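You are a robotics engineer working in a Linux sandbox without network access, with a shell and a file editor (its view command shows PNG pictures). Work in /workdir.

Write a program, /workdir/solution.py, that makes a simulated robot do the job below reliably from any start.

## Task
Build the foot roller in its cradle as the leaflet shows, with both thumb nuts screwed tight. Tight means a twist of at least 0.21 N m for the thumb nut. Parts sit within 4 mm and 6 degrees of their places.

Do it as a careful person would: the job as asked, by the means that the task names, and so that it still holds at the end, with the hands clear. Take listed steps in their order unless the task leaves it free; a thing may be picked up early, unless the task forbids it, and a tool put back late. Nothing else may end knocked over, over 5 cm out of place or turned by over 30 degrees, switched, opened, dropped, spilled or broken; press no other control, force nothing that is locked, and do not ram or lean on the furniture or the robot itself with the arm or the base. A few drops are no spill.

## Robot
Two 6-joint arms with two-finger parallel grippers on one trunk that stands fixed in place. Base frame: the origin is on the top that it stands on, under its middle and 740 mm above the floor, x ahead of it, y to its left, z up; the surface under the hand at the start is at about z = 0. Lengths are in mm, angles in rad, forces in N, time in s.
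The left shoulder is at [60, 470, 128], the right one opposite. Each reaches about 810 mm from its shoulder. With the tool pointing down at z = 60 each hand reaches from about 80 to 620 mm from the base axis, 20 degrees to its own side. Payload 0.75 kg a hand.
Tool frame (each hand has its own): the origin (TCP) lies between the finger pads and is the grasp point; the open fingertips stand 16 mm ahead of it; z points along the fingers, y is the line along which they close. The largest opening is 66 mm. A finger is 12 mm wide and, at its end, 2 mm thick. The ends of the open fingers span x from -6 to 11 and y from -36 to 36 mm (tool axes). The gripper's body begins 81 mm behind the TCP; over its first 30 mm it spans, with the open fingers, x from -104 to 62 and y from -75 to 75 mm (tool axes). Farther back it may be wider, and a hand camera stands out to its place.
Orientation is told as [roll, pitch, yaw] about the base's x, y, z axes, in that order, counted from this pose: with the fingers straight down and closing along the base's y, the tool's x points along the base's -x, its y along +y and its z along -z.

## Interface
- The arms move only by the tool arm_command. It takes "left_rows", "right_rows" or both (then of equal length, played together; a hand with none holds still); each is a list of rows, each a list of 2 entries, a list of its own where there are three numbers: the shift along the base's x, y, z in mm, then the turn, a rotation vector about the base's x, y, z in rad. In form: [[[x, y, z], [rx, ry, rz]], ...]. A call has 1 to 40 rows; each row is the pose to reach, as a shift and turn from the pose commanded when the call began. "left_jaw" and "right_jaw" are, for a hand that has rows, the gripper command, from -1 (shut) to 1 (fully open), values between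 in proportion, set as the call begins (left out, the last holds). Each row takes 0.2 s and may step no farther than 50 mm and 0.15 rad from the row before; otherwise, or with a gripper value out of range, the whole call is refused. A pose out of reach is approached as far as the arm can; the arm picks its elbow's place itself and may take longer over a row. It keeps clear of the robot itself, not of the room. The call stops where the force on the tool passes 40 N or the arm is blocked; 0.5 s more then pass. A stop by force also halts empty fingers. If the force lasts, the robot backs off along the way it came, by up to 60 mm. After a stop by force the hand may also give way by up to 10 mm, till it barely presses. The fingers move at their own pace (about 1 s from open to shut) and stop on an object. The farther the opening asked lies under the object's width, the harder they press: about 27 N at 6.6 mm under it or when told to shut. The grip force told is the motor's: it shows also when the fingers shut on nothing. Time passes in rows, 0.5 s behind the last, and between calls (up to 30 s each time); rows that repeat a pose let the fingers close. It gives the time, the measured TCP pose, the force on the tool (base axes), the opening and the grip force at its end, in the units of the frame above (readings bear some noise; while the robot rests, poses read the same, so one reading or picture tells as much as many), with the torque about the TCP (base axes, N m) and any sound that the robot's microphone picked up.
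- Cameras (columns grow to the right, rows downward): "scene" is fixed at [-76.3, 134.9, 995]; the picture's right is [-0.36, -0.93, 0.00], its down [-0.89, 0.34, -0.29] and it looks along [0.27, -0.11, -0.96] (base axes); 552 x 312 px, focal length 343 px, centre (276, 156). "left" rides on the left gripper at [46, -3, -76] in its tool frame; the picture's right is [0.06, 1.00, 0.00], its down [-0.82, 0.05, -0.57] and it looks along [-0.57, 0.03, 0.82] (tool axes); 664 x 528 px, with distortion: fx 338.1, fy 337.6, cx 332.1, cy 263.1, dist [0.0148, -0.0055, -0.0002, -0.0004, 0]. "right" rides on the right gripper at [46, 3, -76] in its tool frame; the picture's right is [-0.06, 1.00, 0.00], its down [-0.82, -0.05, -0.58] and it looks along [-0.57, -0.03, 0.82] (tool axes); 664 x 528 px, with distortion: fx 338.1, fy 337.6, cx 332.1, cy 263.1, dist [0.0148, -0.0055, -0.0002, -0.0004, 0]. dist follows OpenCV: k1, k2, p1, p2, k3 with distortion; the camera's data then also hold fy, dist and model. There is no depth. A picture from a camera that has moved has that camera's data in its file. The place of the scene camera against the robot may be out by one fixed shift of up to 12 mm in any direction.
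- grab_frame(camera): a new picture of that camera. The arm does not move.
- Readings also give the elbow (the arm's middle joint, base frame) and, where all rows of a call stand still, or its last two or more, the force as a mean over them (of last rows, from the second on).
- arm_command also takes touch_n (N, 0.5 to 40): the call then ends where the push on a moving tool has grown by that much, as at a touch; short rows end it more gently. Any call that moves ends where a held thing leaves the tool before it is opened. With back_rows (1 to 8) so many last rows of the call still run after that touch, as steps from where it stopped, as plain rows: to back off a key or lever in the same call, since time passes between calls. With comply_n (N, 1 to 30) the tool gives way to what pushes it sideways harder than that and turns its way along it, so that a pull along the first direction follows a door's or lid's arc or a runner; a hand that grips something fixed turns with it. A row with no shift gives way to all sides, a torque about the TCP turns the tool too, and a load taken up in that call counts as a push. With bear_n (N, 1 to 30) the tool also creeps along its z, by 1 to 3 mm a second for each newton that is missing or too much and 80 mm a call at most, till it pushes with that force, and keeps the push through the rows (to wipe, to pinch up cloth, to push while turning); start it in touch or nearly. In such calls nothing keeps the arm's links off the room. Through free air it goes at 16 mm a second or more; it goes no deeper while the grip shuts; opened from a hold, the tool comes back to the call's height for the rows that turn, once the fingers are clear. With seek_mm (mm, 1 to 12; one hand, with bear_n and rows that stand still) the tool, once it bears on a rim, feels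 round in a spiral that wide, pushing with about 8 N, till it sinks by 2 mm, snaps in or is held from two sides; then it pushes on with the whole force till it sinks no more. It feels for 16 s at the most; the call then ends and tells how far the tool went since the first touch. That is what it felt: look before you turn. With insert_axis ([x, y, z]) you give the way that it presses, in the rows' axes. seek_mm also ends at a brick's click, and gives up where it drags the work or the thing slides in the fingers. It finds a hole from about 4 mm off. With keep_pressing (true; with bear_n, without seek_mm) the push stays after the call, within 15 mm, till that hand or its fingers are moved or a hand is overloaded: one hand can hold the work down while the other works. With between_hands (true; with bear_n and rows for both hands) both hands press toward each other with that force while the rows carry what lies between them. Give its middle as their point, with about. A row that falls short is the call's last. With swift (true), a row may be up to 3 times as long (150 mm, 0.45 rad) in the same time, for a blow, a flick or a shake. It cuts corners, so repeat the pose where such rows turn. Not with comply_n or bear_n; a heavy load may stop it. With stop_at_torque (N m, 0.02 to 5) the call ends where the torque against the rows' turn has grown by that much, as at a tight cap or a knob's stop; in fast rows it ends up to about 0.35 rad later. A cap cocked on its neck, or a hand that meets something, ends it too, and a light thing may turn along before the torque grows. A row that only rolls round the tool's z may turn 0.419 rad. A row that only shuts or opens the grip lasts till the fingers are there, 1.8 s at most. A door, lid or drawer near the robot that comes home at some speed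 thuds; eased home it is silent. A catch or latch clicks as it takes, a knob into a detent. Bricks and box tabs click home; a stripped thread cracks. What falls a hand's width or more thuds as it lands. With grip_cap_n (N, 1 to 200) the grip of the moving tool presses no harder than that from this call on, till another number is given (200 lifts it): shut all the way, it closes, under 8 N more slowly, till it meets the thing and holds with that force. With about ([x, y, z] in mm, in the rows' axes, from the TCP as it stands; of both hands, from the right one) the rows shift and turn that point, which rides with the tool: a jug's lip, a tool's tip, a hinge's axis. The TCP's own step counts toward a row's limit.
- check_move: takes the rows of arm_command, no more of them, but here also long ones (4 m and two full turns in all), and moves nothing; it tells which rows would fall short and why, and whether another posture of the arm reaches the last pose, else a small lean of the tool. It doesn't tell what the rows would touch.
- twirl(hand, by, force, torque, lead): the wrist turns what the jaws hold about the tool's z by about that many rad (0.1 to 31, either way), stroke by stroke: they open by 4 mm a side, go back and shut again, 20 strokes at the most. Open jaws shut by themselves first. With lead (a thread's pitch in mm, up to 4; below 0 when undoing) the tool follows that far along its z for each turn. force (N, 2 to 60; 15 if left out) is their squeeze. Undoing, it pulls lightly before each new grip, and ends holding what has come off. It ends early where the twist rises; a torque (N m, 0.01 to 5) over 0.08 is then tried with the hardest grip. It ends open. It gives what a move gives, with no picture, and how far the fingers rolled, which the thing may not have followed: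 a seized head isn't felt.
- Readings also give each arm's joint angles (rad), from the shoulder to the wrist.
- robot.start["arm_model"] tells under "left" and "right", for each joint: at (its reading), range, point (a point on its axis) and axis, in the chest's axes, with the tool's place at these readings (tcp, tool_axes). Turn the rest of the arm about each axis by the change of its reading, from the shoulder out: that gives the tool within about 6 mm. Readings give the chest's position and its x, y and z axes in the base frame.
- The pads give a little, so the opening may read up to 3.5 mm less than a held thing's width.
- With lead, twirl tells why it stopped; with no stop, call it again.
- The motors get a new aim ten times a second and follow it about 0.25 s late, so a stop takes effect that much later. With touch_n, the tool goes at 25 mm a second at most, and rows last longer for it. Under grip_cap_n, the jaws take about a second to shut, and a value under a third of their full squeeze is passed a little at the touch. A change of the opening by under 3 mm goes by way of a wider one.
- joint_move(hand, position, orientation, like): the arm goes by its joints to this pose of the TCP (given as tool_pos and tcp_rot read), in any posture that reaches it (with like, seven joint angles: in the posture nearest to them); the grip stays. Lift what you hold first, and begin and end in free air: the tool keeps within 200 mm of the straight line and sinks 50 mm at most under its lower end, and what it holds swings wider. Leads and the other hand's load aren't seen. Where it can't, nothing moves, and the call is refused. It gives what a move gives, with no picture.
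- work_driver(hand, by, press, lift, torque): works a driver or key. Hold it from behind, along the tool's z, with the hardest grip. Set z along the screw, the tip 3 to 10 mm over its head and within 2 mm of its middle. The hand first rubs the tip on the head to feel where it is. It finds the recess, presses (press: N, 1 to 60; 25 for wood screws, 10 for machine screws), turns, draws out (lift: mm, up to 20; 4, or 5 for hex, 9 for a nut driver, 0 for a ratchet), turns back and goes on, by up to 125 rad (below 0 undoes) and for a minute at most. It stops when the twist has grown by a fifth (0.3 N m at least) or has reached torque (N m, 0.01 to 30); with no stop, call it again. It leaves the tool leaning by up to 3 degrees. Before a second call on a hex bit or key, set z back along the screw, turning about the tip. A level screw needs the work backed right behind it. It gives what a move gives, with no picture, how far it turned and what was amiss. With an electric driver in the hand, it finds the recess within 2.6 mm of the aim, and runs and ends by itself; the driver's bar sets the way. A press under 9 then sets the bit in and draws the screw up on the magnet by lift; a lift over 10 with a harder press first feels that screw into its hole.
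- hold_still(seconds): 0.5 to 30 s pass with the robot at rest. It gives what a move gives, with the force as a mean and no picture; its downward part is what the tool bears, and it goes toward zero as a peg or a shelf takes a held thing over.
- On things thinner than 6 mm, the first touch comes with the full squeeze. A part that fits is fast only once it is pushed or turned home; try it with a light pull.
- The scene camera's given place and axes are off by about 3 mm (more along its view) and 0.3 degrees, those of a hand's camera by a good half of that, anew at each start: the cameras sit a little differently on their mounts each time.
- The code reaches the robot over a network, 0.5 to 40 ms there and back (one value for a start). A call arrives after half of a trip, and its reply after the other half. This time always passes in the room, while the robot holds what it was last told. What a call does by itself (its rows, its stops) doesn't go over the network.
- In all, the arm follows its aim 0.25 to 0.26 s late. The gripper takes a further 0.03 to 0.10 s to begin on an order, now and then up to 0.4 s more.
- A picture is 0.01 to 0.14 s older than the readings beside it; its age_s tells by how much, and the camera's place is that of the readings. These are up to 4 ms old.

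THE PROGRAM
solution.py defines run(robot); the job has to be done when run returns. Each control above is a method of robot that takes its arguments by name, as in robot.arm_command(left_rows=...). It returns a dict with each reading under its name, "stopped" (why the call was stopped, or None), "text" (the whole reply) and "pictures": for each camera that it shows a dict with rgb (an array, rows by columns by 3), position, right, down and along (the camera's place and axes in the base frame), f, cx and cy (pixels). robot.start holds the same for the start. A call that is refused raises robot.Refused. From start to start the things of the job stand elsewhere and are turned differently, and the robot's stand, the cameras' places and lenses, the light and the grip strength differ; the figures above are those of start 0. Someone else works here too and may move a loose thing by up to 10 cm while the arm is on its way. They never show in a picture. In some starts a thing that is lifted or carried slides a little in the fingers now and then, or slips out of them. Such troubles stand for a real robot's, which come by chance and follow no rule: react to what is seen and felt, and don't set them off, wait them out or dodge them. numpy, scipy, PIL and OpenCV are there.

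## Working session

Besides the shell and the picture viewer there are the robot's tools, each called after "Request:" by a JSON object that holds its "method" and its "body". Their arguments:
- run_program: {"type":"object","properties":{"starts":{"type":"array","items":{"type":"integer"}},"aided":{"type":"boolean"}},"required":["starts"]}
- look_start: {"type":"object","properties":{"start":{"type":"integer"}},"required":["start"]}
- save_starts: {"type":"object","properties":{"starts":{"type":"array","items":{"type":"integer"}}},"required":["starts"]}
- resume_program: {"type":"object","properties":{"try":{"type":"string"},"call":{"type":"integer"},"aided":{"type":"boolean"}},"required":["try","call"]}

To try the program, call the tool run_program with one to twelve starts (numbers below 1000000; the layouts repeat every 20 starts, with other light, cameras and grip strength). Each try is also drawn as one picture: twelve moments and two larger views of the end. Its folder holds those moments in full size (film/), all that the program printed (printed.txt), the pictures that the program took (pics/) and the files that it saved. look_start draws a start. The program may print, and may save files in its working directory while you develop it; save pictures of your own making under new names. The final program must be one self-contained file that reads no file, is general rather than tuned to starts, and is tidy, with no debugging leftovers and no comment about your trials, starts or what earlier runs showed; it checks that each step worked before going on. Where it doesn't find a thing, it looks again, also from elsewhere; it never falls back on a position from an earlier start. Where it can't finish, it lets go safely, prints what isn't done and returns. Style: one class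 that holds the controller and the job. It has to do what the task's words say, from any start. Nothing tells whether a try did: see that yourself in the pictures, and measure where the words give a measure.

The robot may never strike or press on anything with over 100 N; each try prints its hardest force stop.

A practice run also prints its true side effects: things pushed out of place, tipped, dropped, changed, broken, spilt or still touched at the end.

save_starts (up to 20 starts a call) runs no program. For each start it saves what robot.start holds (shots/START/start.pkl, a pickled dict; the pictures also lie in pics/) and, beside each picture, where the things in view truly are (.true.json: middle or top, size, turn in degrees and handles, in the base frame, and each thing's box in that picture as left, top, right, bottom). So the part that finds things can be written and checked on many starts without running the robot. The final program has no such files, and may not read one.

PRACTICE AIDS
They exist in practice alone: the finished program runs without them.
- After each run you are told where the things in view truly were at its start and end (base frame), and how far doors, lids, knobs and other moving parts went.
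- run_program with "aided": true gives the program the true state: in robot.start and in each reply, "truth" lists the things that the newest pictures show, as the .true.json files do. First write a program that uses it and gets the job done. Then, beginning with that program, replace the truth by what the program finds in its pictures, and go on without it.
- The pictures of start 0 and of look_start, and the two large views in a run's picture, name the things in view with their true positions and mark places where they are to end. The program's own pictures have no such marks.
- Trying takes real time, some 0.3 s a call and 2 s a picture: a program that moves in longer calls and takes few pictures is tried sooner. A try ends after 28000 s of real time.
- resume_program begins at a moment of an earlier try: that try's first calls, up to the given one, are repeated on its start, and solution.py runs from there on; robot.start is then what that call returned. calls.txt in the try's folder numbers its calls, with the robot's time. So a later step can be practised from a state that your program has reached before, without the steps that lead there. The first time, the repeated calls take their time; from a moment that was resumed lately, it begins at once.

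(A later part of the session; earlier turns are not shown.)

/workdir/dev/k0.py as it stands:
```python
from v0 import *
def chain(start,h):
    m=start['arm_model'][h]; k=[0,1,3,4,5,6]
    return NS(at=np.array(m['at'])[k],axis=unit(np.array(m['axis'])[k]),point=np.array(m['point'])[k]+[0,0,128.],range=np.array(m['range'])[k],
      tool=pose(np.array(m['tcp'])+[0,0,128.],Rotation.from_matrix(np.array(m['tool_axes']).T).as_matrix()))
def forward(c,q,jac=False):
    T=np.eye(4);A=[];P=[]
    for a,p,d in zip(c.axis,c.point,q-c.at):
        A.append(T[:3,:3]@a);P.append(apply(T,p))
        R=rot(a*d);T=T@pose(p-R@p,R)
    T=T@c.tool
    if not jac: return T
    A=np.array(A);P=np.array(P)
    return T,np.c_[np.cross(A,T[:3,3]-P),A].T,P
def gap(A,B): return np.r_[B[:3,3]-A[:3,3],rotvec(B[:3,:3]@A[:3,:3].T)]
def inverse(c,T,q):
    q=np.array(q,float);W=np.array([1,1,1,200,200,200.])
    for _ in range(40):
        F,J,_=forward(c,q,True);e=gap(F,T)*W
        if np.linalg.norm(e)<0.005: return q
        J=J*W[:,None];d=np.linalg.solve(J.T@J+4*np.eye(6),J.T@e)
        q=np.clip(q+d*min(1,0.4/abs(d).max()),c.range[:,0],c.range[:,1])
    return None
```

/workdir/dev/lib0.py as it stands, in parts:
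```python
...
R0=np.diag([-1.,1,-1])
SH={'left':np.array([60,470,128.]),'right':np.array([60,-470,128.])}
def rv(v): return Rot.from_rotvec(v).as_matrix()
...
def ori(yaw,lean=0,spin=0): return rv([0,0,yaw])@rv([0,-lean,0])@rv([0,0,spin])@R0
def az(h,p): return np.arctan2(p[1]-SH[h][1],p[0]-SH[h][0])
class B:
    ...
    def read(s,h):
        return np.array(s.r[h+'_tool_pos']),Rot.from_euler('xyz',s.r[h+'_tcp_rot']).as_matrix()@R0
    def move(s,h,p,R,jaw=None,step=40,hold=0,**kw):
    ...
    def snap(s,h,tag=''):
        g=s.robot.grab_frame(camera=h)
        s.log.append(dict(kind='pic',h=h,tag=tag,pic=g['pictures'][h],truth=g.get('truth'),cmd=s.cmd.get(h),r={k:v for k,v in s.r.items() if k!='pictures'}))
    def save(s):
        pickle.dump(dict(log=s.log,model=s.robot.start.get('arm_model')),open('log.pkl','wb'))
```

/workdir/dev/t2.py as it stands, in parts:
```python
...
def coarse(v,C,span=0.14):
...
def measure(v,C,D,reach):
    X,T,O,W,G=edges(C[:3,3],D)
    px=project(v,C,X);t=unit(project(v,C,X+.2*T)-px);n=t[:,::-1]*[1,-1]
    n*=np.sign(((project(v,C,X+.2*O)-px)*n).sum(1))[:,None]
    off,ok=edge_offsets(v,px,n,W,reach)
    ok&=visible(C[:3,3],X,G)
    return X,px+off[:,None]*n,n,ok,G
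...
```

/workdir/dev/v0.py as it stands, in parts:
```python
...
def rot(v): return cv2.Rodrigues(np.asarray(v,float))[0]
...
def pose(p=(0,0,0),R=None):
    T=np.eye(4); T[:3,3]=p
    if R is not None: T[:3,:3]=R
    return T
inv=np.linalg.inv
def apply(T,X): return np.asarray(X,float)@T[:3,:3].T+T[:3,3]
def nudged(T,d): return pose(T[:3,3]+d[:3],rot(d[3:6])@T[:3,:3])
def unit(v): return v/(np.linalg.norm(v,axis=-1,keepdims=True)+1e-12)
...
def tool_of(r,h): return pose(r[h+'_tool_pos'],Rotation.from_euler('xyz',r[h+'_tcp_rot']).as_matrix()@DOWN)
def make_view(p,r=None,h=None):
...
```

```bash
cd /workdir && cat > solution.py <<'EOF'
import sys; sys.path.insert(0,'/workdir/dev')
from lib0 import *
from k0 import *
def run(robot):
    b=B(robot); t=time.time()
    for h in SH: b.cmd[h]=(b.cmd[h][0],R0.copy())
    ch={h:chain(robot.start,h) for h in SH}
    rng=np.random.default_rng(int(abs(robot.start['left_tool_pos'][0])*10))
    def both(Q,tag):
        a={}
        for h in SH:
            T0=pose(*b.cmd[h]);Ts=[forward(ch[h],q) for q in Q[h]]
            a[h+'_rows']=[gap(T0,T).reshape(2,3).tolist() for T in Ts];b.cmd[h]=(Ts[-1][:3,3],Ts[-1][:3,:3])
        b.r=robot.arm_command(**a)
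        b.log.append(dict(kind='both',tag=tag,q={h:Q[h][-1] for h in SH},r={k:v for k,v in b.r.items() if k not in('pictures','truth')}))
    try:
        home={'left':[250,250,230],'right':[250,-250,230]}
        for h in SH: b.move(h,home[h],ori(az(h,home[h]))); b.snap(h,'home')
        b.snap('scene','home')
        fr=[x for l in b.log if l['kind']=='pic' for x in l['truth'] if x['name']=='roller frame'][0]
        c=np.array(fr['centre']);c[2]=40
        if abs(robot.start['left_tool_pos'][0]-322)<1:
            q0={}
            for h,p in(('left',[330,130,210]),('right',[200,-60,210])):
                b.move(h,p,ori(az(h,p)));q0[h]=inverse(ch[h],pose(*b.cmd[h]),ch[h].at)
            for i in range(5): both({h:[q0[h]]*8 for h in SH},'hold')
            for d in list(range(4,41,4))+list(range(36,-41,-4))+list(range(-36,1,4)):
                both({h:[q0[h]+np.array([1,1,-1,1,1,1])*d/1000] for h in SH},'tri')
            for i in range(12):
                both({h:[q0[h]+rng.choice([-1,1],6)*0.025] for h in SH},'off')
                both({h:[q0[h]] for h in SH},'back')
                amp=[[14,-12,10,-8,6,-4,2,0],[12,12,-9,-9,6,6,-3,-3,0],[0]*9][i%3]
                both({h:[q0[h]+np.array([1,1,-1,1,1,1])*d/1000 for d in amp] for h in SH},'dith%d'%(i%3))
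            for h in SH: b.move(h,home[h],ori(az(h,home[h])))
        for h in SH:
            n=0;q=inverse(ch[h],pose(*b.cmd[h]),ch[h].at);sg=1 if h=='left' else -1
            while n<16:
                lean=rng.choice([0,0,rng.uniform(-0.2,0.6)]);spin=sg*rng.uniform(-0.9,2.4);z=rng.uniform(195,270)
                R=rv(rng.normal(0,0.05,3))@ori(az(h,c),lean,spin)
                a=rng.uniform(0.1,0.3);d=R@[-np.sin(a),rng.uniform(-.2,.2),np.cos(a)]
                off=R@[46,0,-76]
                eye=c+d*(z+off[2]-c[2])/d[2];p=eye-off
                if p[0]>c[0]+60 or np.hypot(*p[:2])<170 or inverse(ch[h],pose(p+10*unit(p-SH[h]),R),q) is None: continue
                b.move(h,p,R,hold=1);b.snap(h,'f');n+=1
            b.move(h,home[h],ori(az(h,home[h])))
    finally:
        b.save(); print(time.time()-t,b.r['time'])
EOF
```

```text
(no output)
```

Request:
{"method": "run_program", "body": {"starts": [1,2,12,13], "aided": true}}

```text
start 1: the program ran to its end; ended at 183 s after 156 calls; force stops 0; side effects: none; picture: runs/004_start1/film.png
truly, at the start (base frame, mm): upper cheek middle [125.0, -188.0, 7.0], turned -47.0 degrees; axle middle [386.0, 313.0, 69.0], turned -97.0 degrees; axle middle [380.0, 268.0, 69.0], turned -97.0 degrees; axle middle [374.0, 223.0, 69.0], turned -97.0 degrees; ribbed roller middle [147.0, 68.0, 25.0], turned -152.0 degrees; ribbed roller middle [163.0, 336.0, 25.0], turned 127.0 degrees; ribbed roller middle [228.0, 212.0, 25.0], turned 42.0 degrees; ribbed roller middle [352.0, 386.0, 25.0], turned 67.0 degrees; fluted bead middle [336.0, -362.0, 16.0], turned -61.0 degrees; fluted bead middle [530.0, -228.0, 16.0], turned 86.0 degrees; fluted bead middle [267.0, -382.0, 16.0], turned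 121.0 degrees; thumb nut middle [411.0, -82.0, 11.0], turned -140.0 degrees; thumb nut middle [395.0, -150.0, 11.0], turned -105.0 degrees; roller frame middle [280.0, 30.0, 81.0], turned -90.0 degrees; axle holder middle [380.0, 268.0, 18.0], turned -97.0 degrees; roller leaflet middle [556.0, 28.0, 133.0], turned -90.0 degrees
truly, at the end (base frame, mm): upper cheek middle [125.0, -188.0, 7.0], turned -47.0 degrees; axle middle [386.0, 313.0, 69.0], turned -97.0 degrees; axle middle [380.0, 268.0, 69.0], turned -97.0 degrees; axle middle [374.0, 223.0, 69.0], turned -97.0 degrees; ribbed roller middle [147.0, 68.0, 25.0], turned -152.0 degrees; ribbed roller middle [163.0, 336.0, 25.0], turned 127.0 degrees; ribbed roller middle [228.0, 212.0, 25.0], turned 42.0 degrees; fluted bead middle [336.0, -362.0, 16.0], turned -61.0 degrees; fluted bead middle [530.0, -228.0, 16.0], turned 86.0 degrees; fluted bead middle [267.0, -382.0, 16.0], turned 121.0 degrees; thumb nut middle [411.0, -82.0, 11.0], turned -140.0 degrees; thumb nut middle [395.0, -150.0, 11.0], turned -105.0 degrees; axle holder middle [380.0, 268.0, 18.0], turned -97.0 degrees; roller frame middle [280.0, 30.0, 81.0], turned -90.0 degrees; roller leaflet middle [556.0, 28.0, 133.0], turned -90.0 degrees
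281.78675866127014 183.4

start 2: the program ran to its end; ended at 87 s after 71 calls; force stops 0; side effects: none; picture: runs/004_start2/film.png
truly, at the start (base frame, mm): upper cheek middle [445.0, -357.0, 7.0], turned 74.0 degrees; axle middle [449.0, 269.0, 69.0], turned -88.0 degrees; axle middle [451.0, 224.0, 69.0], turned -88.0 degrees; axle middle [453.0, 179.0, 69.0], turned -88.0 degrees; ribbed roller middle [458.0, 372.0, 25.0], turned 63.0 degrees; ribbed roller middle [184.0, 202.0, 25.0], turned 115.0 degrees; ribbed roller middle [603.0, 248.0, 25.0], turned -69.0 degrees; ribbed roller middle [320.0, 218.0, 25.0], turned 156.0 degrees; fluted bead middle [154.0, -208.0, 16.0], turned -160.0 degrees; fluted bead middle [204.0, -44.0, 16.0], turned -160.0 degrees; fluted bead middle [459.0, -111.0, 16.0], turned -150.0 degrees; thumb nut middle [310.0, -334.0, 11.0], turned -123.0 degrees; thumb nut middle [436.0, -8.0, 11.0], turned 126.0 degrees; roller frame middle [330.0, -20.0, 81.0], turned -90.0 degrees; axle holder middle [451.0, 224.0, 18.0], turned -88.0 degrees; roller leaflet middle [615.0, -62.0, 133.0], turned -92.0 degrees
truly, at the end (base frame, mm): upper cheek middle [445.0, -357.0, 7.0], turned 74.0 degrees; axle middle [449.0, 269.0, 69.0], turned -88.0 degrees; axle middle [451.0, 224.0, 69.0], turned -88.0 degrees; axle middle [453.0, 179.0, 69.0], turned -88.0 degrees; ribbed roller middle [458.0, 372.0, 25.0], turned 63.0 degrees; ribbed roller middle [184.0, 202.0, 25.0], turned 115.0 degrees; ribbed roller middle [603.0, 248.0, 25.0], turned -69.0 degrees; ribbed roller middle [320.0, 218.0, 25.0], turned 156.0 degrees; fluted bead middle [154.0, -208.0, 16.0], turned -160.0 degrees; fluted bead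 middle [204.0, -44.0, 16.0], turned -160.0 degrees; fluted bead middle [459.0, -111.0, 16.0], turned -150.0 degrees; thumb nut middle [310.0, -334.0, 11.0], turned -123.0 degrees; thumb nut middle [436.0, -8.0, 11.0], turned 126.0 degrees; axle holder middle [451.0, 224.0, 18.0], turned -88.0 degrees; roller frame middle [330.0, -20.0, 81.0], turned -90.0 degrees; roller leaflet middle [615.0, -62.0, 133.0], turned -92.0 degrees
153.47293853759766 87.4

start 12: the program ran to its end; ended at 88 s after 71 calls; force stops 0; side effects: none; picture: runs/004_start12/film.png
truly, at the start (base frame, mm): upper cheek middle [328.0, -380.0, 7.0], turned 170.0 degrees; axle middle [311.0, 197.0, 69.0], turned -86.0 degrees; axle middle [314.0, 152.0, 69.0], turned -86.0 degrees; axle middle [317.0, 107.0, 69.0], turned -86.0 degrees; ribbed roller middle [105.0, -33.0, 25.0], turned 17.0 degrees; ribbed roller middle [122.0, 115.0, 25.0], turned 101.0 degrees; ribbed roller middle [263.0, 355.0, 25.0], turned 178.0 degrees; ribbed roller middle [169.0, 226.0, 25.0], turned -63.0 degrees; fluted bead middle [324.0, -155.0, 16.0], turned -141.0 degrees; fluted bead middle [71.0, -213.0, 16.0], turned 30.0 degrees; fluted bead middle [380.0, -67.0, 16.0], turned 73.0 degrees; thumb nut middle [252.0, -290.0, 11.0], turned 136.0 degrees; thumb nut middle [403.0, -255.0, 11.0], turned 7.0 degrees; roller leaflet middle [521.0, -7.0, 133.0], turned -89.0 degrees; axle holder middle [314.0, 152.0, 18.0], turned -86.0 degrees; roller frame middle [230.0, -20.0, 81.0], turned -90.0 degrees
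truly, at the end (base frame, mm): upper cheek middle [328.0, -380.0, 7.0], turned 170.0 degrees; axle middle [311.0, 197.0, 69.0], turned -86.0 degrees; axle middle [314.0, 152.0, 69.0], turned -86.0 degrees; axle middle [317.0, 107.0, 69.0], turned -86.0 degrees; ribbed roller middle [105.0, -33.0, 25.0], turned 17.0 degrees; ribbed roller middle [122.0, 115.0, 25.0], turned 101.0 degrees; ribbed roller middle [263.0, 355.0, 25.0], turned 178.0 degrees; ribbed roller middle [169.0, 226.0, 25.0], turned -63.0 degrees; fluted bead middle [324.0, -155.0, 16.0], turned -141.0 degrees; fluted bead middle [71.0, -213.0, 16.0], turned 30.0 degrees; fluted bead middle [380.0, -67.0, 16.0], turned 73.0 degrees; thumb nut middle [252.0, -290.0, 11.0], turned 136.0 degrees; thumb nut middle [403.0, -255.0, 11.0], turned 7.0 degrees; axle holder middle [314.0, 152.0, 18.0], turned -86.0 degrees; roller frame middle [230.0, -20.0, 81.0], turned -90.0 degrees; roller leaflet middle [521.0, -7.0, 133.0], turned -89.0 degrees
151.8189263343811 87.8

start 13: the program ran to its end; ended at 95 s after 71 calls; force stops 0; side effects: none; picture: runs/004_start13/film.png
truly, at the start (base frame, mm): upper cheek middle [554.0, -265.0, 7.0], turned 175.0 degrees; axle middle [380.0, 360.0, 69.0], turned -91.0 degrees; axle middle [378.0, 315.0, 69.0], turned -91.0 degrees; axle middle [377.0, 270.0, 69.0], turned -91.0 degrees; ribbed roller middle [353.0, 83.0, 25.0], turned 78.0 degrees; ribbed roller middle [395.0, 146.0, 25.0], turned -95.0 degrees; ribbed roller middle [90.0, 196.0, 25.0], turned 32.0 degrees; ribbed roller middle [258.0, 256.0, 25.0], turned -100.0 degrees; fluted bead middle [196.0, -321.0, 16.0], turned 82.0 degrees; fluted bead middle [354.0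, -177.0, 16.0], turned 164.0 degrees; fluted bead middle [387.0, -317.0, 16.0], turned 48.0 degrees; thumb nut middle [154.0, -106.0, 11.0], turned 11.0 degrees; thumb nut middle [202.0, -23.0, 11.0], turned 173.0 degrees; roller frame middle [280.0, 30.0, 81.0], turned -90.0 degrees; roller leaflet middle [573.0, 59.0, 133.0], turned -90.0 degrees; axle holder middle [378.0, 315.0, 18.0], turned -91.0 degrees
truly, at the end (base frame, mm): upper cheek middle [554.0, -265.0, 7.0], turned 175.0 degrees; axle middle [380.0, 360.0, 69.0], turned -91.0 degrees; axle middle [377.0, 270.0, 69.0], turned -91.0 degrees; ribbed roller middle [353.0, 83.0, 25.0], turned 78.0 degrees; ribbed roller middle [395.0, 146.0, 25.0], turned -95.0 degrees; ribbed roller middle [90.0, 196.0, 25.0], turned 32.0 degrees; ribbed roller middle [258.0, 256.0, 25.0], turned -100.0 degrees; fluted bead middle [196.0, -321.0, 16.0], turned 82.0 degrees; fluted bead middle [354.0, -177.0, 16.0], turned 164.0 degrees; fluted bead middle [387.0, -317.0, 16.0], turned 48.0 degrees; thumb nut middle [154.0, -106.0, 11.0], turned 11.0 degrees; thumb nut middle [202.0, -23.0, 11.0], turned 173.0 degrees; axle holder middle [378.0, 315.0, 18.0], turned -91.0 degrees; roller frame middle [280.0, 30.0, 81.0], turned -90.0 degrees; roller leaflet middle [573.0, 59.0, 133.0], turned -90.0 degrees
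164.14334440231323 95.3
```

```bash
cd /workdir && cat > dev/t4.py <<'EOF'
import sys; sys.path.insert(0,'dev')
from k0 import *; import pickle
np.set_printoptions(precision=1,suppress=True,linewidth=200)
D=pickle.load(open('runs/004_start1/log.pkl','rb'))
ch={h:chain({'arm_model':D['model']},h) for h in('left','right')}
B=[l for l in D['log'] if l['kind']=='both'];q0=B[0]['q']
S={}
for i,l in enumerate(B):
    o=[]
    for h in ch:
        q=np.delete(l['r'][h+'_joint angles'],2)
        e=gap(forward(ch[h],l['q'][h]),tool_of(l['r'],h))[:3]
        o+=[((q-q0[h])*1000).round().astype(int),e];S.setdefault((l['tag'],h),[]).append(np.r_[(q-q0[h])*1000,e])
    if l['tag']=='hold' or(l['tag']=='tri' and 12<i<42):print(l['tag'],round((l['q'][h]-q0[h])[0]*1000),*o)
for k,v in S.items():
    if k[0][0] in'bd':print(k,np.mean(v,0),np.std(v,0))
EOF
python3 dev/t4.py
cat > dev/t5.py <<'EOF'
import sys; sys.path.insert(0,'dev')
from k0 import *; import pickle,t2
D0=dict(cl=134.5,cw=39.5,ch=11.7,ez=21,pitch=46,hr=4.0,post=83,pr=7.7,pz=126.3,sr=2.7,sz=148.3);t2.D0.update(D0)
out={}
for s in(1,2,12,13):
    D=pickle.load(open(f'runs/004_start{s}/log.pkl','rb'))
    fr=[x for l in D['log'] if l['kind']=='pic' for x in l['truth'] if x['name']=='roller frame'][0]
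    F=pose(fr['centre'][:2]+[0],rot([0,0,np.pi/2]));o=[]
    for l in D['log']:
        if l['kind']!='pic' or l['tag']!='f':continue
        v=make_view(l['pic'],l['r'],l['h'])
        C,res=t2.fit(v,t2.coarse(v,inv(F)@v.read),D0)
        X,q,n,ok,G=t2.measure(v,C,D0,3)
        o.append(NS(h=l['h'],f=v.f,c=v.c,dist=v.dist,read=v.read,mount=v.mount,q=v.q,C=C,X=X[ok],px=q[ok],n=n[ok],G=G[ok],cmd=l['cmd'],res=np.median(abs(res))))
    out[s]=(F,D['model'],o)
pickle.dump(out,open('dev/cal.pkl','wb'))
EOF
python3 dev/t5.py; python3 -c "
import sys; sys.path.insert(0,'dev')
from k0 import *; import pickle
np.set_printoptions(precision=1,suppress=True,linewidth=200)
for s,(F,m,o) in pickle.load(open('dev/cal.pkl','rb')).items():
  for h in('left','right'):
    g=np.array([gap(v.read@inv(v.mount),F@v.C@inv(v.mount))*[1,1,1,57,57,57] for v in o if v.h==h])
    print(s,h,np.median(g,0),g.std(0),[len(v.X) for v in o if v.h==h],max(v.res for v in o if v.h==h).round(2))
"
```

```text
hold 0 [-3  1 -8 -2 30 -1] [-1.8  4.5  1.2] [-3  5 -4  0 21  3] [ 0.1 -3.  -1.1]
hold 0 [-3  3 -8 -2 30 -1] [-1.8  4.4  1.3] [-3  7 -6  0 21  3] [ 0.1 -2.9 -1. ]
hold 0 [-3  3 -8 -2 30 -1] [-1.7  4.3  1.4] [ -3  10 -11   0  28   1] [ 0.1 -2.8 -1.3]
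hold 0 [-3  3 -8 -2 30 -1] [-1.7  4.2  1.4] [ -3  10 -11   0  28   1] [ 0.2 -2.7 -1.2]
hold 0 [ -1   3 -10  -2  30  -1] [-1.5  3.9  1.7] [ -3  10 -13   0  28   1] [ 0.2 -2.5 -1.1]
tri 36 [ 34  41 -45  31  61  32] [0.  3.6 0.2] [ 29  43 -48  33  60  24] [ 3.1 -3.4 -0.1]
tri 40 [ 34  45 -50  38  68  36] [0.3 4.1 0.6] [ 32  50 -50  38  63  29] [ 3.  -2.6 -1.2]
tri 36 [ 34  46 -55  38  70  36] [-1.4  1.9  0.9] [ 32  50 -50  38  63  29] [ 0.8 -1.7 -1.7]
tri 32 [ 34  46 -55  38  63  36] [-2.4 -1.   0.1] [ 32  50 -50  38  63  29] [-1.5 -0.7 -2.1]
tri 28 [ 34  46 -55  31  58  32] [-2.6 -2.6 -0.3] [ 32  50 -51  30  58  29] [-1.9  0.8 -2.6]
tri 24 [ 32  46 -52  24  54  29] [-2.7 -2.6 -1.6] [ 27  50 -51  28  58  24] [-2.   0.9 -3.3]
tri 20 [ 22  46 -50  24  54  20] [-0.9 -1.9 -2.5] [ 27  50 -51  19  53  22] [-1.9  2.5 -3.8]
tri 16 [ 18  43 -36  21  39  13] [-0.6 -2.4 -5.3] [ 22  50 -50  19  48  15] [-2.   3.6 -4.7]
tri 12 [ 15  41 -36  12  39   8] [-0.4 -2.  -6. ] [ 16  49 -43  17  44  10] [-2.7  3.1 -6.5]
tri 8 [ 13  41 -36  10  39   4] [-1.6 -3.2 -6. ] [ 16  43 -39   9  42   6] [-2.9  2.6 -6.1]
tri 4 [  8  32 -27   9  33   4] [-1.7 -2.5 -5.2] [  8  35 -29   9  30   6] [-2.   2.9 -5.6]
tri 0 [  4  29 -22   5  25  -2] [-1.5 -2.8 -6.2] [  8  31 -25   0  30   4] [-2.7  2.7 -5.5]
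tri -4 [  2  29 -22  -3  25  -4] [-1.3 -3.1 -6.4] [  1  29 -25   0  27  -4] [-2.3  2.9 -6.2]
tri -8 [ -3  25 -20  -7  25 -11] [-1.4 -2.9 -6. ] [ -1  29 -25  -7  27  -6] [-2.2  3.3 -6.6]
tri -12 [ -6  22 -20  -9  25 -13] [-1.1 -3.4 -5.2] [ -8  19 -11  -7  14 -16] [-1.8  2.6 -6.1]
tri -16 [-13  19 -17 -10  19 -22] [-0.5 -3.4 -5.1] [-10  17 -11 -16  13 -20] [-2.   3.  -6.3]
tri -20 [-15  17 -15 -16  12 -22] [-0.4 -4.5 -5.3] [-15  17 -11 -16  13 -23] [-2.3  3.4 -6.9]
tri -24 [-15  12 -10 -21   5 -25] [-1.  -5.6 -5.3] [-19  10  -2 -23   0 -29] [-1.9  4.  -6.2]
tri -28 [-20  12 -10 -21   7 -30] [-1.4 -5.7 -5.5] [-26   7  -2 -23   0 -36] [-0.7  3.6 -6.5]
tri -32 [-24   5  -6 -30   5 -32] [-1.4 -5.5 -4.3] [-27   0   5 -30  -3 -36] [-1.4  2.9 -5.5]
tri -36 [-29  -4   4 -30  -7 -36] [-1.4 -4.7 -4.5] [-31  -4  10 -37  -6 -39] [-1.8  2.7 -6.4]
tri -40 [-31  -8  11 -38 -12 -39] [-1.8 -5.  -5.5] [-36  -4  10 -37  -6 -44] [-2.   2.7 -6.8]
tri -36 [-31  -9  13 -38 -12 -39] [-0.1 -2.6 -5.1] [-36  -4  12 -37  -6 -44] [ 0.2  1.5 -6.3]
tri -32 [-31  -9  15 -35  -3 -39] [-0.1  0.6 -4.8] [-36  -4  13 -37 -10 -43] [ 2.7  0.6 -6.3]
tri -28 [-31  -9  13 -35  -2 -37] [ 1.6  2.4 -4.1] [-36  -4  13 -28  -3 -41] [ 2.9 -1.4 -5.7]
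tri -24 [-31  -9  13 -24  -2 -32] [ 1.2  2.8 -3.4] [-31  -4  13 -28  -5 -34] [ 3.2 -1.3 -5.2]
tri -20 [-27  -9  10 -19   5 -27] [ 0.9  3.1 -1.4] [-27  -4  13 -21  -3 -30] [ 3.3 -1.8 -4.7]
tri -16 [-20  -9   8 -19   5 -22] [ 0.6  3.6 -1. ] [-24  -4   3 -16  13 -25] [ 2.2 -3.  -1.6]
tri -12 [-20  -2   1 -12  14 -20] [ 0.8  3.8 -0.7] [-19  -2   3 -14  13 -20] [ 2.1 -3.1 -1.2]
('back', 'left') [ -0.4  11.2 -12.5   1.8  27.3   0.5  -1.5   1.6  -1. ] [ 5.4 10.   9.1  3.7  6.6  4.   2.6  1.6  4.2]
('back', 'right') [ -0.1  15.4 -18.9   0.4  26.7  -6.5  -0.3  -0.5  -0.9] [ 4.7 11.8  9.6  2.5  3.   6.6  1.9  2.6  3.4]
('dith0', 'left') [  1.5  11.  -16.7  -1.   28.9  -5.   -1.2   1.2   0.2] [1.8 0.9 2.7 2.1 3.9 3.3 0.9 0.4 0.7]
('dith0', 'right') [ -1.1  17.5 -16.2   1.5  25.9  -8.    0.2  -0.6  -2.7] [1.7 4.4 4.3 0.9 1.9 2.  0.7 0.4 1.8]
('dith1', 'left') [  0.2  21.2 -22.9  -0.7  29.4  -3.2  -0.   -0.3  -2.2] [2.9 2.2 1.9 1.9 1.  3.7 1.  0.4 1.1]
('dith1', 'right') [ -2.1  24.  -21.7  -1.7  27.2  -5.2   1.4   0.1  -4. ] [2.6 3.7 3.3 1.1 4.6 2.2 1.  1.1 1.5]
('dith2', 'left') [ -4.5  17.2 -18.9  -0.5  30.7   0.5   0.8   2.1  -1.6] [2.  9.9 5.8 2.3 4.1 3.9 1.3 1.8 2.8]
('dith2', 'right') [ -1.1  12.  -17.7   2.   28.9  -7.5  -0.5  -1.5   0.3] [3.2 4.3 9.9 2.1 2.9 7.4 1.4 2.  1.6]
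1 left [ 2.1  5.3  1.7  0.1  2.1 -1.4] [2.1 2.7 1.2 0.5 0.6 0.3] [202, 282, 216, 286, 272, 207, 223, 274, 238, 221, 224, 217, 251, 170, 236, 252] 0.34
1 right [ 0.7  0.3  2.2  0.2 -0.5 -0.6] [0.6 0.5 0.9 0.2 0.2 0.2] [238, 193, 286, 224, 213, 214, 198, 217, 209, 255, 276, 271, 158, 247, 223, 214] 0.36
2 left [ 6.5 -0.6 -6.7  4.1 -4.  -5.1] [ 5.1 13.   4.4  8.   1.   2.2] [224, 226, 295, 76, 272, 260, 214, 233, 193, 174, 265, 283, 189, 176, 223, 172] 0.43
2 right [-1.3 -7.2  5.3  1.3  3.5  1.7] [1.7 2.8 1.1 0.3 0.4 0.4] [186, 286, 223, 268, 209, 216, 200, 200, 266, 202, 213, 227, 217, 116, 264, 247] 0.39
12 left [ 0.7  1.9  1.2  0.5 -0.4 -3.8] [0.4 1.  0.8 0.3 0.5 0.1] [194, 300, 266, 194, 192, 236, 211, 204, 294, 222, 248, 255, 277, 215, 251, 172] 0.33
12 right [-6.4  0.8  5.5  3.3  3.6 -0.6] [0.7 1.  1.4 0.3 0.2 0.7] [270, 187, 232, 300, 248, 293, 272, 201, 293, 193, 223, 220, 271, 241, 297, 233] 0.34
13 left [-1.4  4.8  2.7 -2.4  5.1  1.3] [1.  0.9 1.6 0.4 0.2 0.7] [255, 279, 222, 237, 256, 239, 235, 230, 210, 187, 216, 264, 301, 209, 248, 208] 0.4
13 right [-3.9  3.7 -2.1  0.8 -0.1 -3.7] [0.7 1.2 1.  0.3 0.6 0.3] [260, 262, 257, 291, 297, 246, 200, 255, 256, 284, 266, 245, 254, 275, 306, 295] 0.41
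```

```bash
cd /workdir && cat > dev/t6.py <<'EOF'
import sys; sys.path.insert(0,'dev')
from k0 import *; import pickle
np.set_printoptions(precision=1,suppress=True,linewidth=200)
cal=pickle.load(open('dev/cal.pkl','rb'))
def loads(c,q):
    T,J,P=forward(c,q,True);A=J[3:].T
    g=np.array([0,0,-1.])
    com=[(1,0.8,(P[1]+P[2])/2*.6+.4*P[2]),(2,0.75,(P[2]+P[4])/2*.8+.2*P[4]),(5,0.9,apply(T,[-12,0,-120]))]
    return np.array([sum(m*np.cross(x-P[j],g)@A[j] for k,m,x in com if k>=j) for j in range(6)])*9.81e-3
R=[]
for s,(F,m,o) in cal.items():
  for h in('left','right'):
    c=chain({'arm_model':m},h);V=[v for v in o if v.h==h]
    M=np.mean([v.mount for v in V],0);M[:3,:3]=Rotation.from_matrix(M[:3,:3]).as_matrix()
    qp=None
    for v in V:
        v.qf=inverse(c,v.read@inv(M),v.q);v.tau=loads(c,v.qf);v.dq=np.sign(v.qf-qp) if qp is not None else np.zeros(6);qp=v.qf
    for mode in(0,1,2):
      def f(x,raw=False):
        e=np.array([gap(forward(c,v.qf+x[:6]/1000+(mode>0)*x[12:18]*v.tau/1000+(mode>1)*x[21:27]*v.dq/1000),nudged(F,[x[18],x[19],0,0,0,x[20]/1000])@v.C@inv(nudged(M,x[6:12]*[1,1,1,1e-3,1e-3,1e-3]))) for v in V])*[1,1,1,1e3,1e3,1e3]
        if raw:return e
        return np.r_[(e/[.4,.4,.4,2,2,2]).ravel(),x[:6]/80,x[6:9]/1.5,x[9:12]/4,x[12:18]/10,x[18:20]/.4,x[20]/2,x[21:]/10]
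      r=least_squares(f,np.zeros(27),loss='soft_l1');r=least_squares(f,r.x,loss='cauchy',f_scale=2)
      e=f(r.x,1)
      print(s,h,mode,'mad',np.median(abs(e),0)*1.48,*(['off',r.x[:6],'he',r.x[6:12],'sag',r.x[12:18],'bl',r.x[21:]] if mode==2 else []))
EOF
python3 dev/t6.py
```

```text
1 left 0 mad [0.3 0.4 0.4 1.8 1.5 1. ]
1 left 1 mad [0.3 0.4 0.4 1.8 1.6 1. ]
1 left 2 mad [0.3 0.4 0.2 1.8 1.4 1.3] off [-24.8  -3.9   6.9  38.9  18.9 -33.3] he [ 0.5 -0.8 -0.6 -2.4 -2.5  0.3] sag [-0.  -0.  -0.8 -1.   1.3 -0.6] bl [-0.3  0.7  1.1  0.1  0.7 -0.1]
1 right 0 mad [0.4 0.2 0.9 1.5 1.9 1.5]
1 right 1 mad [0.4 0.3 0.7 1.2 1.9 1.5]
1 right 2 mad [0.2 0.3 0.5 1.9 1.6 1.3] off [  2.7  -3.7 -22.9  -9.3   1.9  12.7] he [ 0.   0.1  0.   0.8 -2.1  0. ] sag [-0.   0.5  4.1 -1.1  0.8 -4.4] bl [ 0.5  0.2  1.   0.7  0.7 -0.1]
2 left 0 mad [0.4 0.3 0.7 1.3 1.7 1. ]
2 left 1 mad [0.4 0.3 0.8 1.1 1.9 1. ]
2 left 2 mad [0.6 0.3 0.8 1.1 1.6 1.7] off [ 24.5  31.9 -36.6 -85.6  20.9 -71. ] he [-3.  -0.5 -0.  -2.6  0.2  0.3] sag [  0.   -1.1   5.   -7.9 -19.   -2.5] bl [-0.9  0.5  0.8 -0.7 -0.8  0.2]
2 right 0 mad [0.3 0.4 0.6 2.5 1.3 1.9]
2 right 1 mad [0.3 0.4 0.6 2.  1.4 2. ]
2 right 2 mad [0.2 0.3 0.6 1.6 1.4 1.6] off [-28.5  -1.1 -35.3  67.6  31.  -38.3] he [ 1.6  0.9 -1.   2.7 -2.5 -0.3] sag [-0.   0.6  4.   3.3  5.3  0.9] bl [ 0.5 -0.4  0.1  0.5  0.4  0.8]
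12 left 0 mad [0.2 0.4 0.7 2.3 1.3 2.5]
12 left 1 mad [0.2 0.4 0.5 2.1 1.3 2.5]
12 left 2 mad [0.2 0.4 0.5 1.9 1.4 1.1] off [ -0.6  -4.9  -7.9  -6.8   7.6 -65.4] he [ 1.4 -0.3 -0.7 -0.2 -5.1  0.2] sag [ 0.   0.5  1.8  4.2 -5.2 -1.5] bl [-0.2  0.3  0.4  0.1  0.  -1. ]
12 right 0 mad [0.3 0.3 0.7 1.3 2.7 3.4]
12 right 1 mad [0.2 0.3 0.7 1.5 2.1 2.8]
12 right 2 mad [0.3 0.4 0.5 1.1 2.3 2.5] off [-17.5 -10.1  25.1  83.5 -16.8  -2.2] he [-0.4 -0.2  0.3  0.6 -3.1  0.1] sag [ 0.  -0.1 -6.1  3.5  0.4 -0.5] bl [-0.1 -1.  -0.9 -0.4 -0.3 -0.5]
13 left 0 mad [0.4 0.2 0.5 1.5 2.4 0.8]
13 left 1 mad [0.3 0.2 0.5 1.6 2.2 0.8]
13 left 2 mad [0.3 0.3 0.4 1.5 2.2 0.8] off [-40.1  -7.7  -4.4 101.5   9.7   3.5] he [-0.1 -0.2  0.4 -0.3 -1.8  0.1] sag [-0.   0.3  1.5  3.6  0.6 -1.4] bl [ 0.4 -0.  -0.5  0.2 -0.3  0.2]
13 right 0 mad [0.2 0.4 0.3 1.3 0.7 1.8]
13 right 1 mad [0.3 0.4 0.3 1.3 0.6 2. ]
13 right 2 mad [0.2 0.4 0.4 1.6 0.8 1.4] off [ 12.5   2.4  14.2 -12.2 -17.   64.3] he [ 1.6 -0.6  0.4 -4.6 -0.4  0.4] sag [-0.   0.  -2.9  4.   3.4  1.1] bl [ 0.1 -1.4 -2.9 -0.1 -2.1 -0.6]
```

```bash
cd /workdir && cat > dev/t4.py <<'EOF'
import sys; sys.path.insert(0,'dev')
from k0 import *; import pickle
np.set_printoptions(precision=1,suppress=True,linewidth=200)
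D=pickle.load(open('runs/004_start1/log.pkl','rb'))
ch={h:chain({'arm_model':D['model']},h) for h in('left','right')}
B=[l for l in D['log'] if l['kind']=='both'];q0=B[0]['q']
for h in ch:
  for j in range(6):
    o={1:[],-1:[]}
    for a,l in zip(B,B[1:]):
        if l['tag'] in('back',):
            q=inverse(ch[h],tool_of(l['r'],h),q0[h])
            o[int(np.sign(l['q'][h][j]-a['q'][h][j]))].append((q-l['q'][h])[j]*1000)
    print(h,j,np.array(o[1]),np.array(o[-1]))
from t6 import loads
for s in(1,2,12,13):
  D=pickle.load(open(f'runs/004_start{s}/log.pkl','rb'))
  for h in ch:
    c=chain({'arm_model':D['model']},h);M=[l for l in D['log'] if l['kind']=='move' and l['h']==h][3:]
    qr=np.array([inverse(c,tool_of(l['r'],h),np.delete(l['r'][h+'_joint angles'],2)) for l in M]);tau=np.array([loads(c,q) for q in qr])[1:]
    def f(x):
        qc=np.array([inverse(c,pose(l['cmd'][0]+x[:3],l['cmd'][1]@rot(x[3:6]/1000)),q) for l,q in zip(M,qr)])
        return np.r_[((qr-qc)[1:]*1000+x[6:12]*np.sign(np.diff(qc,axis=0))-x[12:]*tau).ravel(),x[:6]/10,x[12:]/20]
    try: r=least_squares(f,np.zeros(18),diff_step=None,loss='soft_l1',f_scale=3,max_nfev=6,jac=lambda x:np.array([(f(x+d*.2)-f(x))/.2 for d in np.eye(18)]).T)
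    except Exception as e: print(e);continue
    print(s,h,r.x[:3],r.x[3:6],'lag',r.x[6:12],'sag',r.x[12:],'res',r.fun[:-12].reshape(-1,6).std(0))
EOF
sed -i 's/^for s,(F,m,o) in cal.items():/for s,(F,m,o) in (cal.items() if __name__=="__main__" else []):/' dev/t6.py; python3 dev/t4.py
```

```text
left 0 [ -2.5  -3.2  -2.3  -3.2  -5.2 -11. ] [ 4.2 10.5  3.5  6.5 -0.3 -0.2]
left 1 [ 9.4  2.3 10.2  5.2  1.5  3.7  7.7  3.2  6.1] [28.6 29.1 24.8]
left 2 [-26.7 -23.2 -21.2] [-16.2   0.3  -9.5 -18.1 -12.9  -0.4  -0.2 -11.6  -7.1]
left 3 [-0.  -2.1 -4.  -4.9] [0.4 4.1 1.3 5.1 7.  4.9 1.  6.9]
left 4 [29.7 16.1 26.2 19.9 19.5 28.9 26.9 24.4] [30.7 38.  38.7 27.1]
left 5 [-4.8] [-2.2  9.1  2.7  8.3  3.7 -1.  -1.6  2.2 -4.4 -1.5 -5. ]
right 0 [-7.  -4.2 -8.3 -4. ] [ 1.6  2.2  3.4  2.8  5.5  6.4  2.  -0.9]
right 1 [ 2.6  9.3  9.4 12.6 13.2 12.5  5.   2.1 14.6] [31.9 30.5 38.2]
right 2 [-16.4 -27.6 -21.1 -29.2 -23.7 -11.6 -37.9] [-12.2  -9.9 -14.9  -2.3 -18.9]
right 3 [-2.  -0.1 -2.2 -3.1 -0.5  1.7] [3.  0.1 4.  1.8 1.6 4.6]
right 4 [18.8 25.7 28.4 27.7 30.4] [28.9 23.6 30.6 28.6 26.5 27.3 26.5]
right 5 [ -9.7 -16.3 -15.4 -12.2 -13.9] [-2.8 -4.1  0.9  1.5 -4.9 -1.3 -2. ]
1 left [-0.5 -0.2  9.4] [1.2 0.9 4.8] lag [ 4.6 15.2  7.2  0.9  2.8  6. ] sag [ 0.   2.9  3.2 -1.5 -9.  -3.9] res [4.9 4.5 3.8 3.3 4.1 3.5]
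1 right [ 0.5 -0.6  7.5] [ 1.9  0.2 -3.4] lag [ 2.5 11.2  5.1 -0.5  1.9  4.5] sag [0.  2.7 1.1 0.5 0.4 0. ] res [4.  8.6 8.6 2.2 5.  4.5]
2 left [-0.4  0.6  9.1] [2.  1.3 4. ] lag [ 4.  10.3  7.2  1.5  0.1  6. ] sag [ 0.   3.4  1.6 -0.3  1.3  0. ] res [2.4 6.1 7.5 1.8 5.5 3.9]
2 right [1.8 1.7 4.6] [ 0.8  0.8 -1.3] lag [0.8 1.3 1.7 0.5 0.5 1.4] sag [-0.   1.4  1.5 -0.   0.2  0. ] res [ 3.9 10.1 11.2  3.3  5.5  4.9]
12 left [-0.6  3.1 12.7] [ 0.3 -0.5  3.2] lag [2.5 5.1 2.7 0.5 1.2 3.9] sag [-0.   3.2  0.   0.1  0.5 -0. ] res [4.1 9.8 9.8 4.3 5.1 2.9]
12 right [-0.  -1.   6.5] [ 1.   0.2 -2.4] lag [3.8 8.4 4.4 0.3 1.7 5.3] sag [ 0.   2.6  1.4 -0.1  0.5 -0. ] res [4.3 4.  5.3 2.6 3.2 1.9]
13 left [-1.3  1.9  9.7] [ 0.9 -1.9  9.9] lag [ 4.2 14.6  7.   0.7 -0.4 12.4] sag [-0.   2.7  1.   0.1  1.7  0.1] res [4.5 4.7 5.2 2.2 3.7 4.6]
13 right [-0.5 -0.5 10. ] [-2.7 -1.8 -9.4] lag [ 4.4 15.4  8.2  1.1  0.4  7.5] sag [-0.   1.5  2.7  0.1  0.6 -0. ] res [4.7 6.3 5.4 2.5 4.  3.5]
```

```bash
cd /workdir && cat > solution.py <<'EOF'
import sys; sys.path.insert(0,'/workdir/dev')
from lib0 import *
from k0 import *
def run(robot):
    b=B(robot); t=time.time()
    for h in SH: b.cmd[h]=(b.cmd[h][0]+[0,0,9],R0.copy())
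    ch={h:chain(robot.start,h) for h in SH}
    rng=np.random.default_rng(1)
    mode={322:0,318:1,349:2,333:3}[int(robot.start['left_tool_pos'][0])]
    def both(Q,tag,**ex):
        a={}
        for h in SH:
            T0=pose(*b.cmd[h]);Ts=[forward(ch[h],q) for q in Q[h]]
            a[h+'_rows']=[gap(T0,T).reshape(2,3).tolist() for T in Ts];b.cmd[h]=(Ts[-1][:3,3],Ts[-1][:3,:3])
        b.r=robot.arm_command(**a)
        b.log.append(dict(kind='both',tag=tag,q={h:Q[h][-1].copy() for h in SH},r={k:v for k,v in b.r.items() if k not in('pictures','truth')},**ex))
    try:
        q0={}
        for h,p in(('left',[330,130,210]),('right',[200,-60,210])):
            b.move(h,p,ori(az(h,p)));q0[h]=inverse(ch[h],pose(*b.cmd[h]),ch[h].at)
        if mode==0:
            for d in list(range(1,25))+list(range(23,-25,-1))+list(range(-23,10)):
                both({h:[q0[h]+np.array([1,1,-1,1,1,1])*d/1000] for h in SH},'tri')
        else:
            qc={h:q0[h].copy() for h in SH}
            for i in range(12):
                goal={h:tool_of(b.r,h)[:3,3]+rng.normal(0,2,3)*[1,1,0] for h in SH}
                E=[]
                for k in range(10):
                    Q={}
                    for h in SH:
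                        e=goal[h]-tool_of(b.r,h)[:3,3];J=forward(ch[h],qc[h],True)[1];d=np.zeros(6)
                        if mode==1: d=np.linalg.solve(J,np.r_[e[:2],0,0,0,0])*0.7
                        else: d[3:5]=np.linalg.solve(J[:2,3:5],e[:2])*0.7
                        Q[h]=[qc[h]+d*s for s in([1] if mode<3 else[.4,.75,1])];qc[h]=qc[h]+d
                    both(Q,'servo')
                    E.append([np.linalg.norm((goal[h]-tool_of(b.r,h)[:3,3])[:2]) for h in SH])
                b.log.append(dict(kind='E',E=np.array(E).T))
    finally:
        b.save(); print(time.time()-t,b.r['time'])
EOF
```

```text
(no output)
```

Request:
{"method": "run_program", "body": {"starts": [1,2,12,13], "aided": true}}

```text
start 1: the program ran to its end; ended at 82 s after 107 calls; force stops 0; side effects: none; picture: runs/005_start1/film.png
truly, at the start (base frame, mm): upper cheek middle [125.0, -188.0, 7.0], turned -47.0 degrees; axle middle [386.0, 313.0, 69.0], turned -97.0 degrees; axle middle [380.0, 268.0, 69.0], turned -97.0 degrees; axle middle [374.0, 223.0, 69.0], turned -97.0 degrees; ribbed roller middle [147.0, 68.0, 25.0], turned -152.0 degrees; ribbed roller middle [163.0, 336.0, 25.0], turned 127.0 degrees; ribbed roller middle [228.0, 212.0, 25.0], turned 42.0 degrees; ribbed roller middle [352.0, 386.0, 25.0], turned 67.0 degrees; fluted bead middle [336.0, -362.0, 16.0], turned -61.0 degrees; fluted bead middle [530.0, -228.0, 16.0], turned 86.0 degrees; fluted bead middle [267.0, -382.0, 16.0], turned 121.0 degrees; thumb nut middle [411.0, -82.0, 11.0], turned -140.0 degrees; thumb nut middle [395.0, -150.0, 11.0], turned -105.0 degrees; roller frame middle [280.0, 30.0, 81.0], turned -90.0 degrees; axle holder middle [380.0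, 268.0, 18.0], turned -97.0 degrees; roller leaflet middle [556.0, 28.0, 133.0], turned -90.0 degrees
truly, at the end (base frame, mm): upper cheek middle [125.0, -188.0, 7.0], turned -47.0 degrees; axle middle [386.0, 313.0, 69.0], turned -97.0 degrees; axle middle [380.0, 268.0, 69.0], turned -97.0 degrees; axle middle [374.0, 223.0, 69.0], turned -97.0 degrees; ribbed roller middle [147.0, 68.0, 25.0], turned -152.0 degrees; ribbed roller middle [163.0, 336.0, 25.0], turned 127.0 degrees; ribbed roller middle [228.0, 212.0, 25.0], turned 42.0 degrees; ribbed roller middle [352.0, 386.0, 25.0], turned 67.0 degrees; fluted bead middle [530.0, -228.0, 16.0], turned 86.0 degrees; thumb nut middle [411.0, -82.0, 11.0], turned -140.0 degrees; thumb nut middle [395.0, -150.0, 11.0], turned -105.0 degrees; roller frame middle [280.0, 30.0, 81.0], turned -90.0 degrees; axle holder middle [380.0, 268.0, 18.0], turned -97.0 degrees; roller leaflet middle [556.0, 28.0, 133.0], turned -90.0 degrees
102.42471218109131 82.2

start 2: the program ran to its end; ended at 90 s after 122 calls; force stops 0; side effects: none; picture: runs/005_start2/film.png
truly, at the start (base frame, mm): upper cheek middle [445.0, -357.0, 7.0], turned 74.0 degrees; axle middle [449.0, 269.0, 69.0], turned -88.0 degrees; axle middle [451.0, 224.0, 69.0], turned -88.0 degrees; axle middle [453.0, 179.0, 69.0], turned -88.0 degrees; ribbed roller middle [458.0, 372.0, 25.0], turned 63.0 degrees; ribbed roller middle [184.0, 202.0, 25.0], turned 115.0 degrees; ribbed roller middle [603.0, 248.0, 25.0], turned -69.0 degrees; ribbed roller middle [320.0, 218.0, 25.0], turned 156.0 degrees; fluted bead middle [154.0, -208.0, 16.0], turned -160.0 degrees; fluted bead middle [204.0, -44.0, 16.0],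 turned -160.0 degrees; fluted bead middle [459.0, -111.0, 16.0], turned -150.0 degrees; thumb nut middle [310.0, -334.0, 11.0], turned -123.0 degrees; thumb nut middle [436.0, -8.0, 11.0], turned 126.0 degrees; roller frame middle [330.0, -20.0, 81.0], turned -90.0 degrees; axle holder middle [451.0, 224.0, 18.0], turned -88.0 degrees; roller leaflet middle [615.0, -62.0, 133.0], turned -92.0 degrees
truly, at the end (base frame, mm): upper cheek middle [445.0, -357.0, 7.0], turned 74.0 degrees; axle middle [449.0, 269.0, 69.0], turned -88.0 degrees; axle middle [451.0, 224.0, 69.0], turned -88.0 degrees; axle middle [453.0, 179.0, 69.0], turned -88.0 degrees; ribbed roller middle [458.0, 372.0, 25.0], turned 63.0 degrees; ribbed roller middle [184.0, 202.0, 25.0], turned 115.0 degrees; ribbed roller middle [603.0, 248.0, 25.0], turned -69.0 degrees; ribbed roller middle [320.0, 218.0, 25.0], turned 156.0 degrees; fluted bead middle [154.0, -208.0, 16.0], turned -160.0 degrees; fluted bead middle [204.0, -44.0, 16.0], turned -160.0 degrees; fluted bead middle [459.0, -111.0, 16.0], turned -150.0 degrees; thumb nut middle [310.0, -334.0, 11.0], turned -123.0 degrees; roller frame middle [330.0, -20.0, 81.0], turned -90.0 degrees; axle holder middle [451.0, 224.0, 18.0], turned -88.0 degrees; roller leaflet middle [615.0, -62.0, 133.0], turned -92.0 degrees
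114.3163435459137 90.2

start 12: the program ran to its end; ended at 91 s after 122 calls; force stops 0; side effects: none; picture: runs/005_start12/film.png
truly, at the start (base frame, mm): upper cheek middle [328.0, -380.0, 7.0], turned 170.0 degrees; axle middle [311.0, 197.0, 69.0], turned -86.0 degrees; axle middle [314.0, 152.0, 69.0], turned -86.0 degrees; axle middle [317.0, 107.0, 69.0], turned -86.0 degrees; ribbed roller middle [105.0, -33.0, 25.0], turned 17.0 degrees; ribbed roller middle [122.0, 115.0, 25.0], turned 101.0 degrees; ribbed roller middle [263.0, 355.0, 25.0], turned 178.0 degrees; ribbed roller middle [169.0, 226.0, 25.0], turned -63.0 degrees; fluted bead middle [324.0, -155.0, 16.0], turned -141.0 degrees; fluted bead middle [71.0, -213.0, 16.0], turned 30.0 degrees; fluted bead middle [380.0, -67.0, 16.0], turned 73.0 degrees; thumb nut middle [252.0, -290.0, 11.0], turned 136.0 degrees; thumb nut middle [403.0, -255.0, 11.0], turned 7.0 degrees; roller leaflet middle [521.0, -7.0, 133.0], turned -89.0 degrees; axle holder middle [314.0, 152.0, 18.0], turned -86.0 degrees; roller frame middle [230.0, -20.0, 81.0], turned -90.0 degrees
truly, at the end (base frame, mm): upper cheek middle [328.0, -380.0, 7.0], turned 170.0 degrees; axle middle [311.0, 197.0, 69.0], turned -86.0 degrees; axle middle [314.0, 152.0, 69.0], turned -86.0 degrees; axle middle [317.0, 107.0, 69.0], turned -86.0 degrees; ribbed roller middle [105.0, -33.0, 25.0], turned 17.0 degrees; ribbed roller middle [122.0, 115.0, 25.0], turned 101.0 degrees; ribbed roller middle [263.0, 355.0, 25.0], turned 178.0 degrees; ribbed roller middle [169.0, 226.0, 25.0], turned -63.0 degrees; fluted bead middle [324.0, -155.0, 16.0], turned -141.0 degrees; fluted bead middle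 [71.0, -213.0, 16.0], turned 30.0 degrees; fluted bead middle [380.0, -67.0, 16.0], turned 73.0 degrees; thumb nut middle [252.0, -290.0, 11.0], turned 136.0 degrees; thumb nut middle [403.0, -255.0, 11.0], turned 7.0 degrees; roller frame middle [230.0, -20.0, 81.0], turned -90.0 degrees; axle holder middle [314.0, 152.0, 18.0], turned -86.0 degrees; roller leaflet middle [521.0, -7.0, 133.0], turned -89.0 degrees
118.16987633705139 90.9

start 13: the program ran to its end; ended at 143 s after 122 calls; force stops 0; side effects: none; picture: runs/005_start13/film.png
truly, at the start (base frame, mm): upper cheek middle [554.0, -265.0, 7.0], turned 175.0 degrees; axle middle [380.0, 360.0, 69.0], turned -91.0 degrees; axle middle [378.0, 315.0, 69.0], turned -91.0 degrees; axle middle [377.0, 270.0, 69.0], turned -91.0 degrees; ribbed roller middle [353.0, 83.0, 25.0], turned 78.0 degrees; ribbed roller middle [395.0, 146.0, 25.0], turned -95.0 degrees; ribbed roller middle [90.0, 196.0, 25.0], turned 32.0 degrees; ribbed roller middle [258.0, 256.0, 25.0], turned -100.0 degrees; fluted bead middle [196.0, -321.0, 16.0], turned 82.0 degrees; fluted bead middle [354.0, -177.0, 16.0], turned 164.0 degrees; fluted bead middle [387.0, -317.0, 16.0], turned 48.0 degrees; thumb nut middle [154.0, -106.0, 11.0], turned 11.0 degrees; thumb nut middle [202.0, -23.0, 11.0], turned 173.0 degrees; roller frame middle [280.0, 30.0, 81.0], turned -90.0 degrees; roller leaflet middle [573.0, 59.0, 133.0], turned -90.0 degrees; axle holder middle [378.0, 315.0, 18.0], turned -91.0 degrees
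truly, at the end (base frame, mm): upper cheek middle [554.0, -265.0, 7.0], turned 175.0 degrees; axle middle [380.0, 360.0, 69.0], turned -91.0 degrees; axle middle [378.0, 315.0, 69.0], turned -91.0 degrees; axle middle [377.0, 270.0, 69.0], turned -91.0 degrees; ribbed roller middle [353.0, 83.0, 25.0], turned 78.0 degrees; ribbed roller middle [395.0, 146.0, 25.0], turned -95.0 degrees; ribbed roller middle [90.0, 196.0, 25.0], turned 32.0 degrees; ribbed roller middle [258.0, 256.0, 25.0], turned -100.0 degrees; fluted bead middle [196.0, -321.0, 16.0], turned 82.0 degrees; fluted bead middle [354.0, -177.0, 16.0], turned 164.0 degrees; fluted bead middle [387.0, -317.0, 16.0], turned 48.0 degrees; thumb nut middle [154.0, -106.0, 11.0], turned 11.0 degrees; thumb nut middle [202.0, -23.0, 11.0], turned 173.0 degrees; roller frame middle [280.0, 30.0, 81.0], turned -90.0 degrees; axle holder middle [378.0, 315.0, 18.0], turned -91.0 degrees; roller leaflet middle [573.0, 59.0, 133.0], turned -90.0 degrees
172.26996517181396 142.7
```

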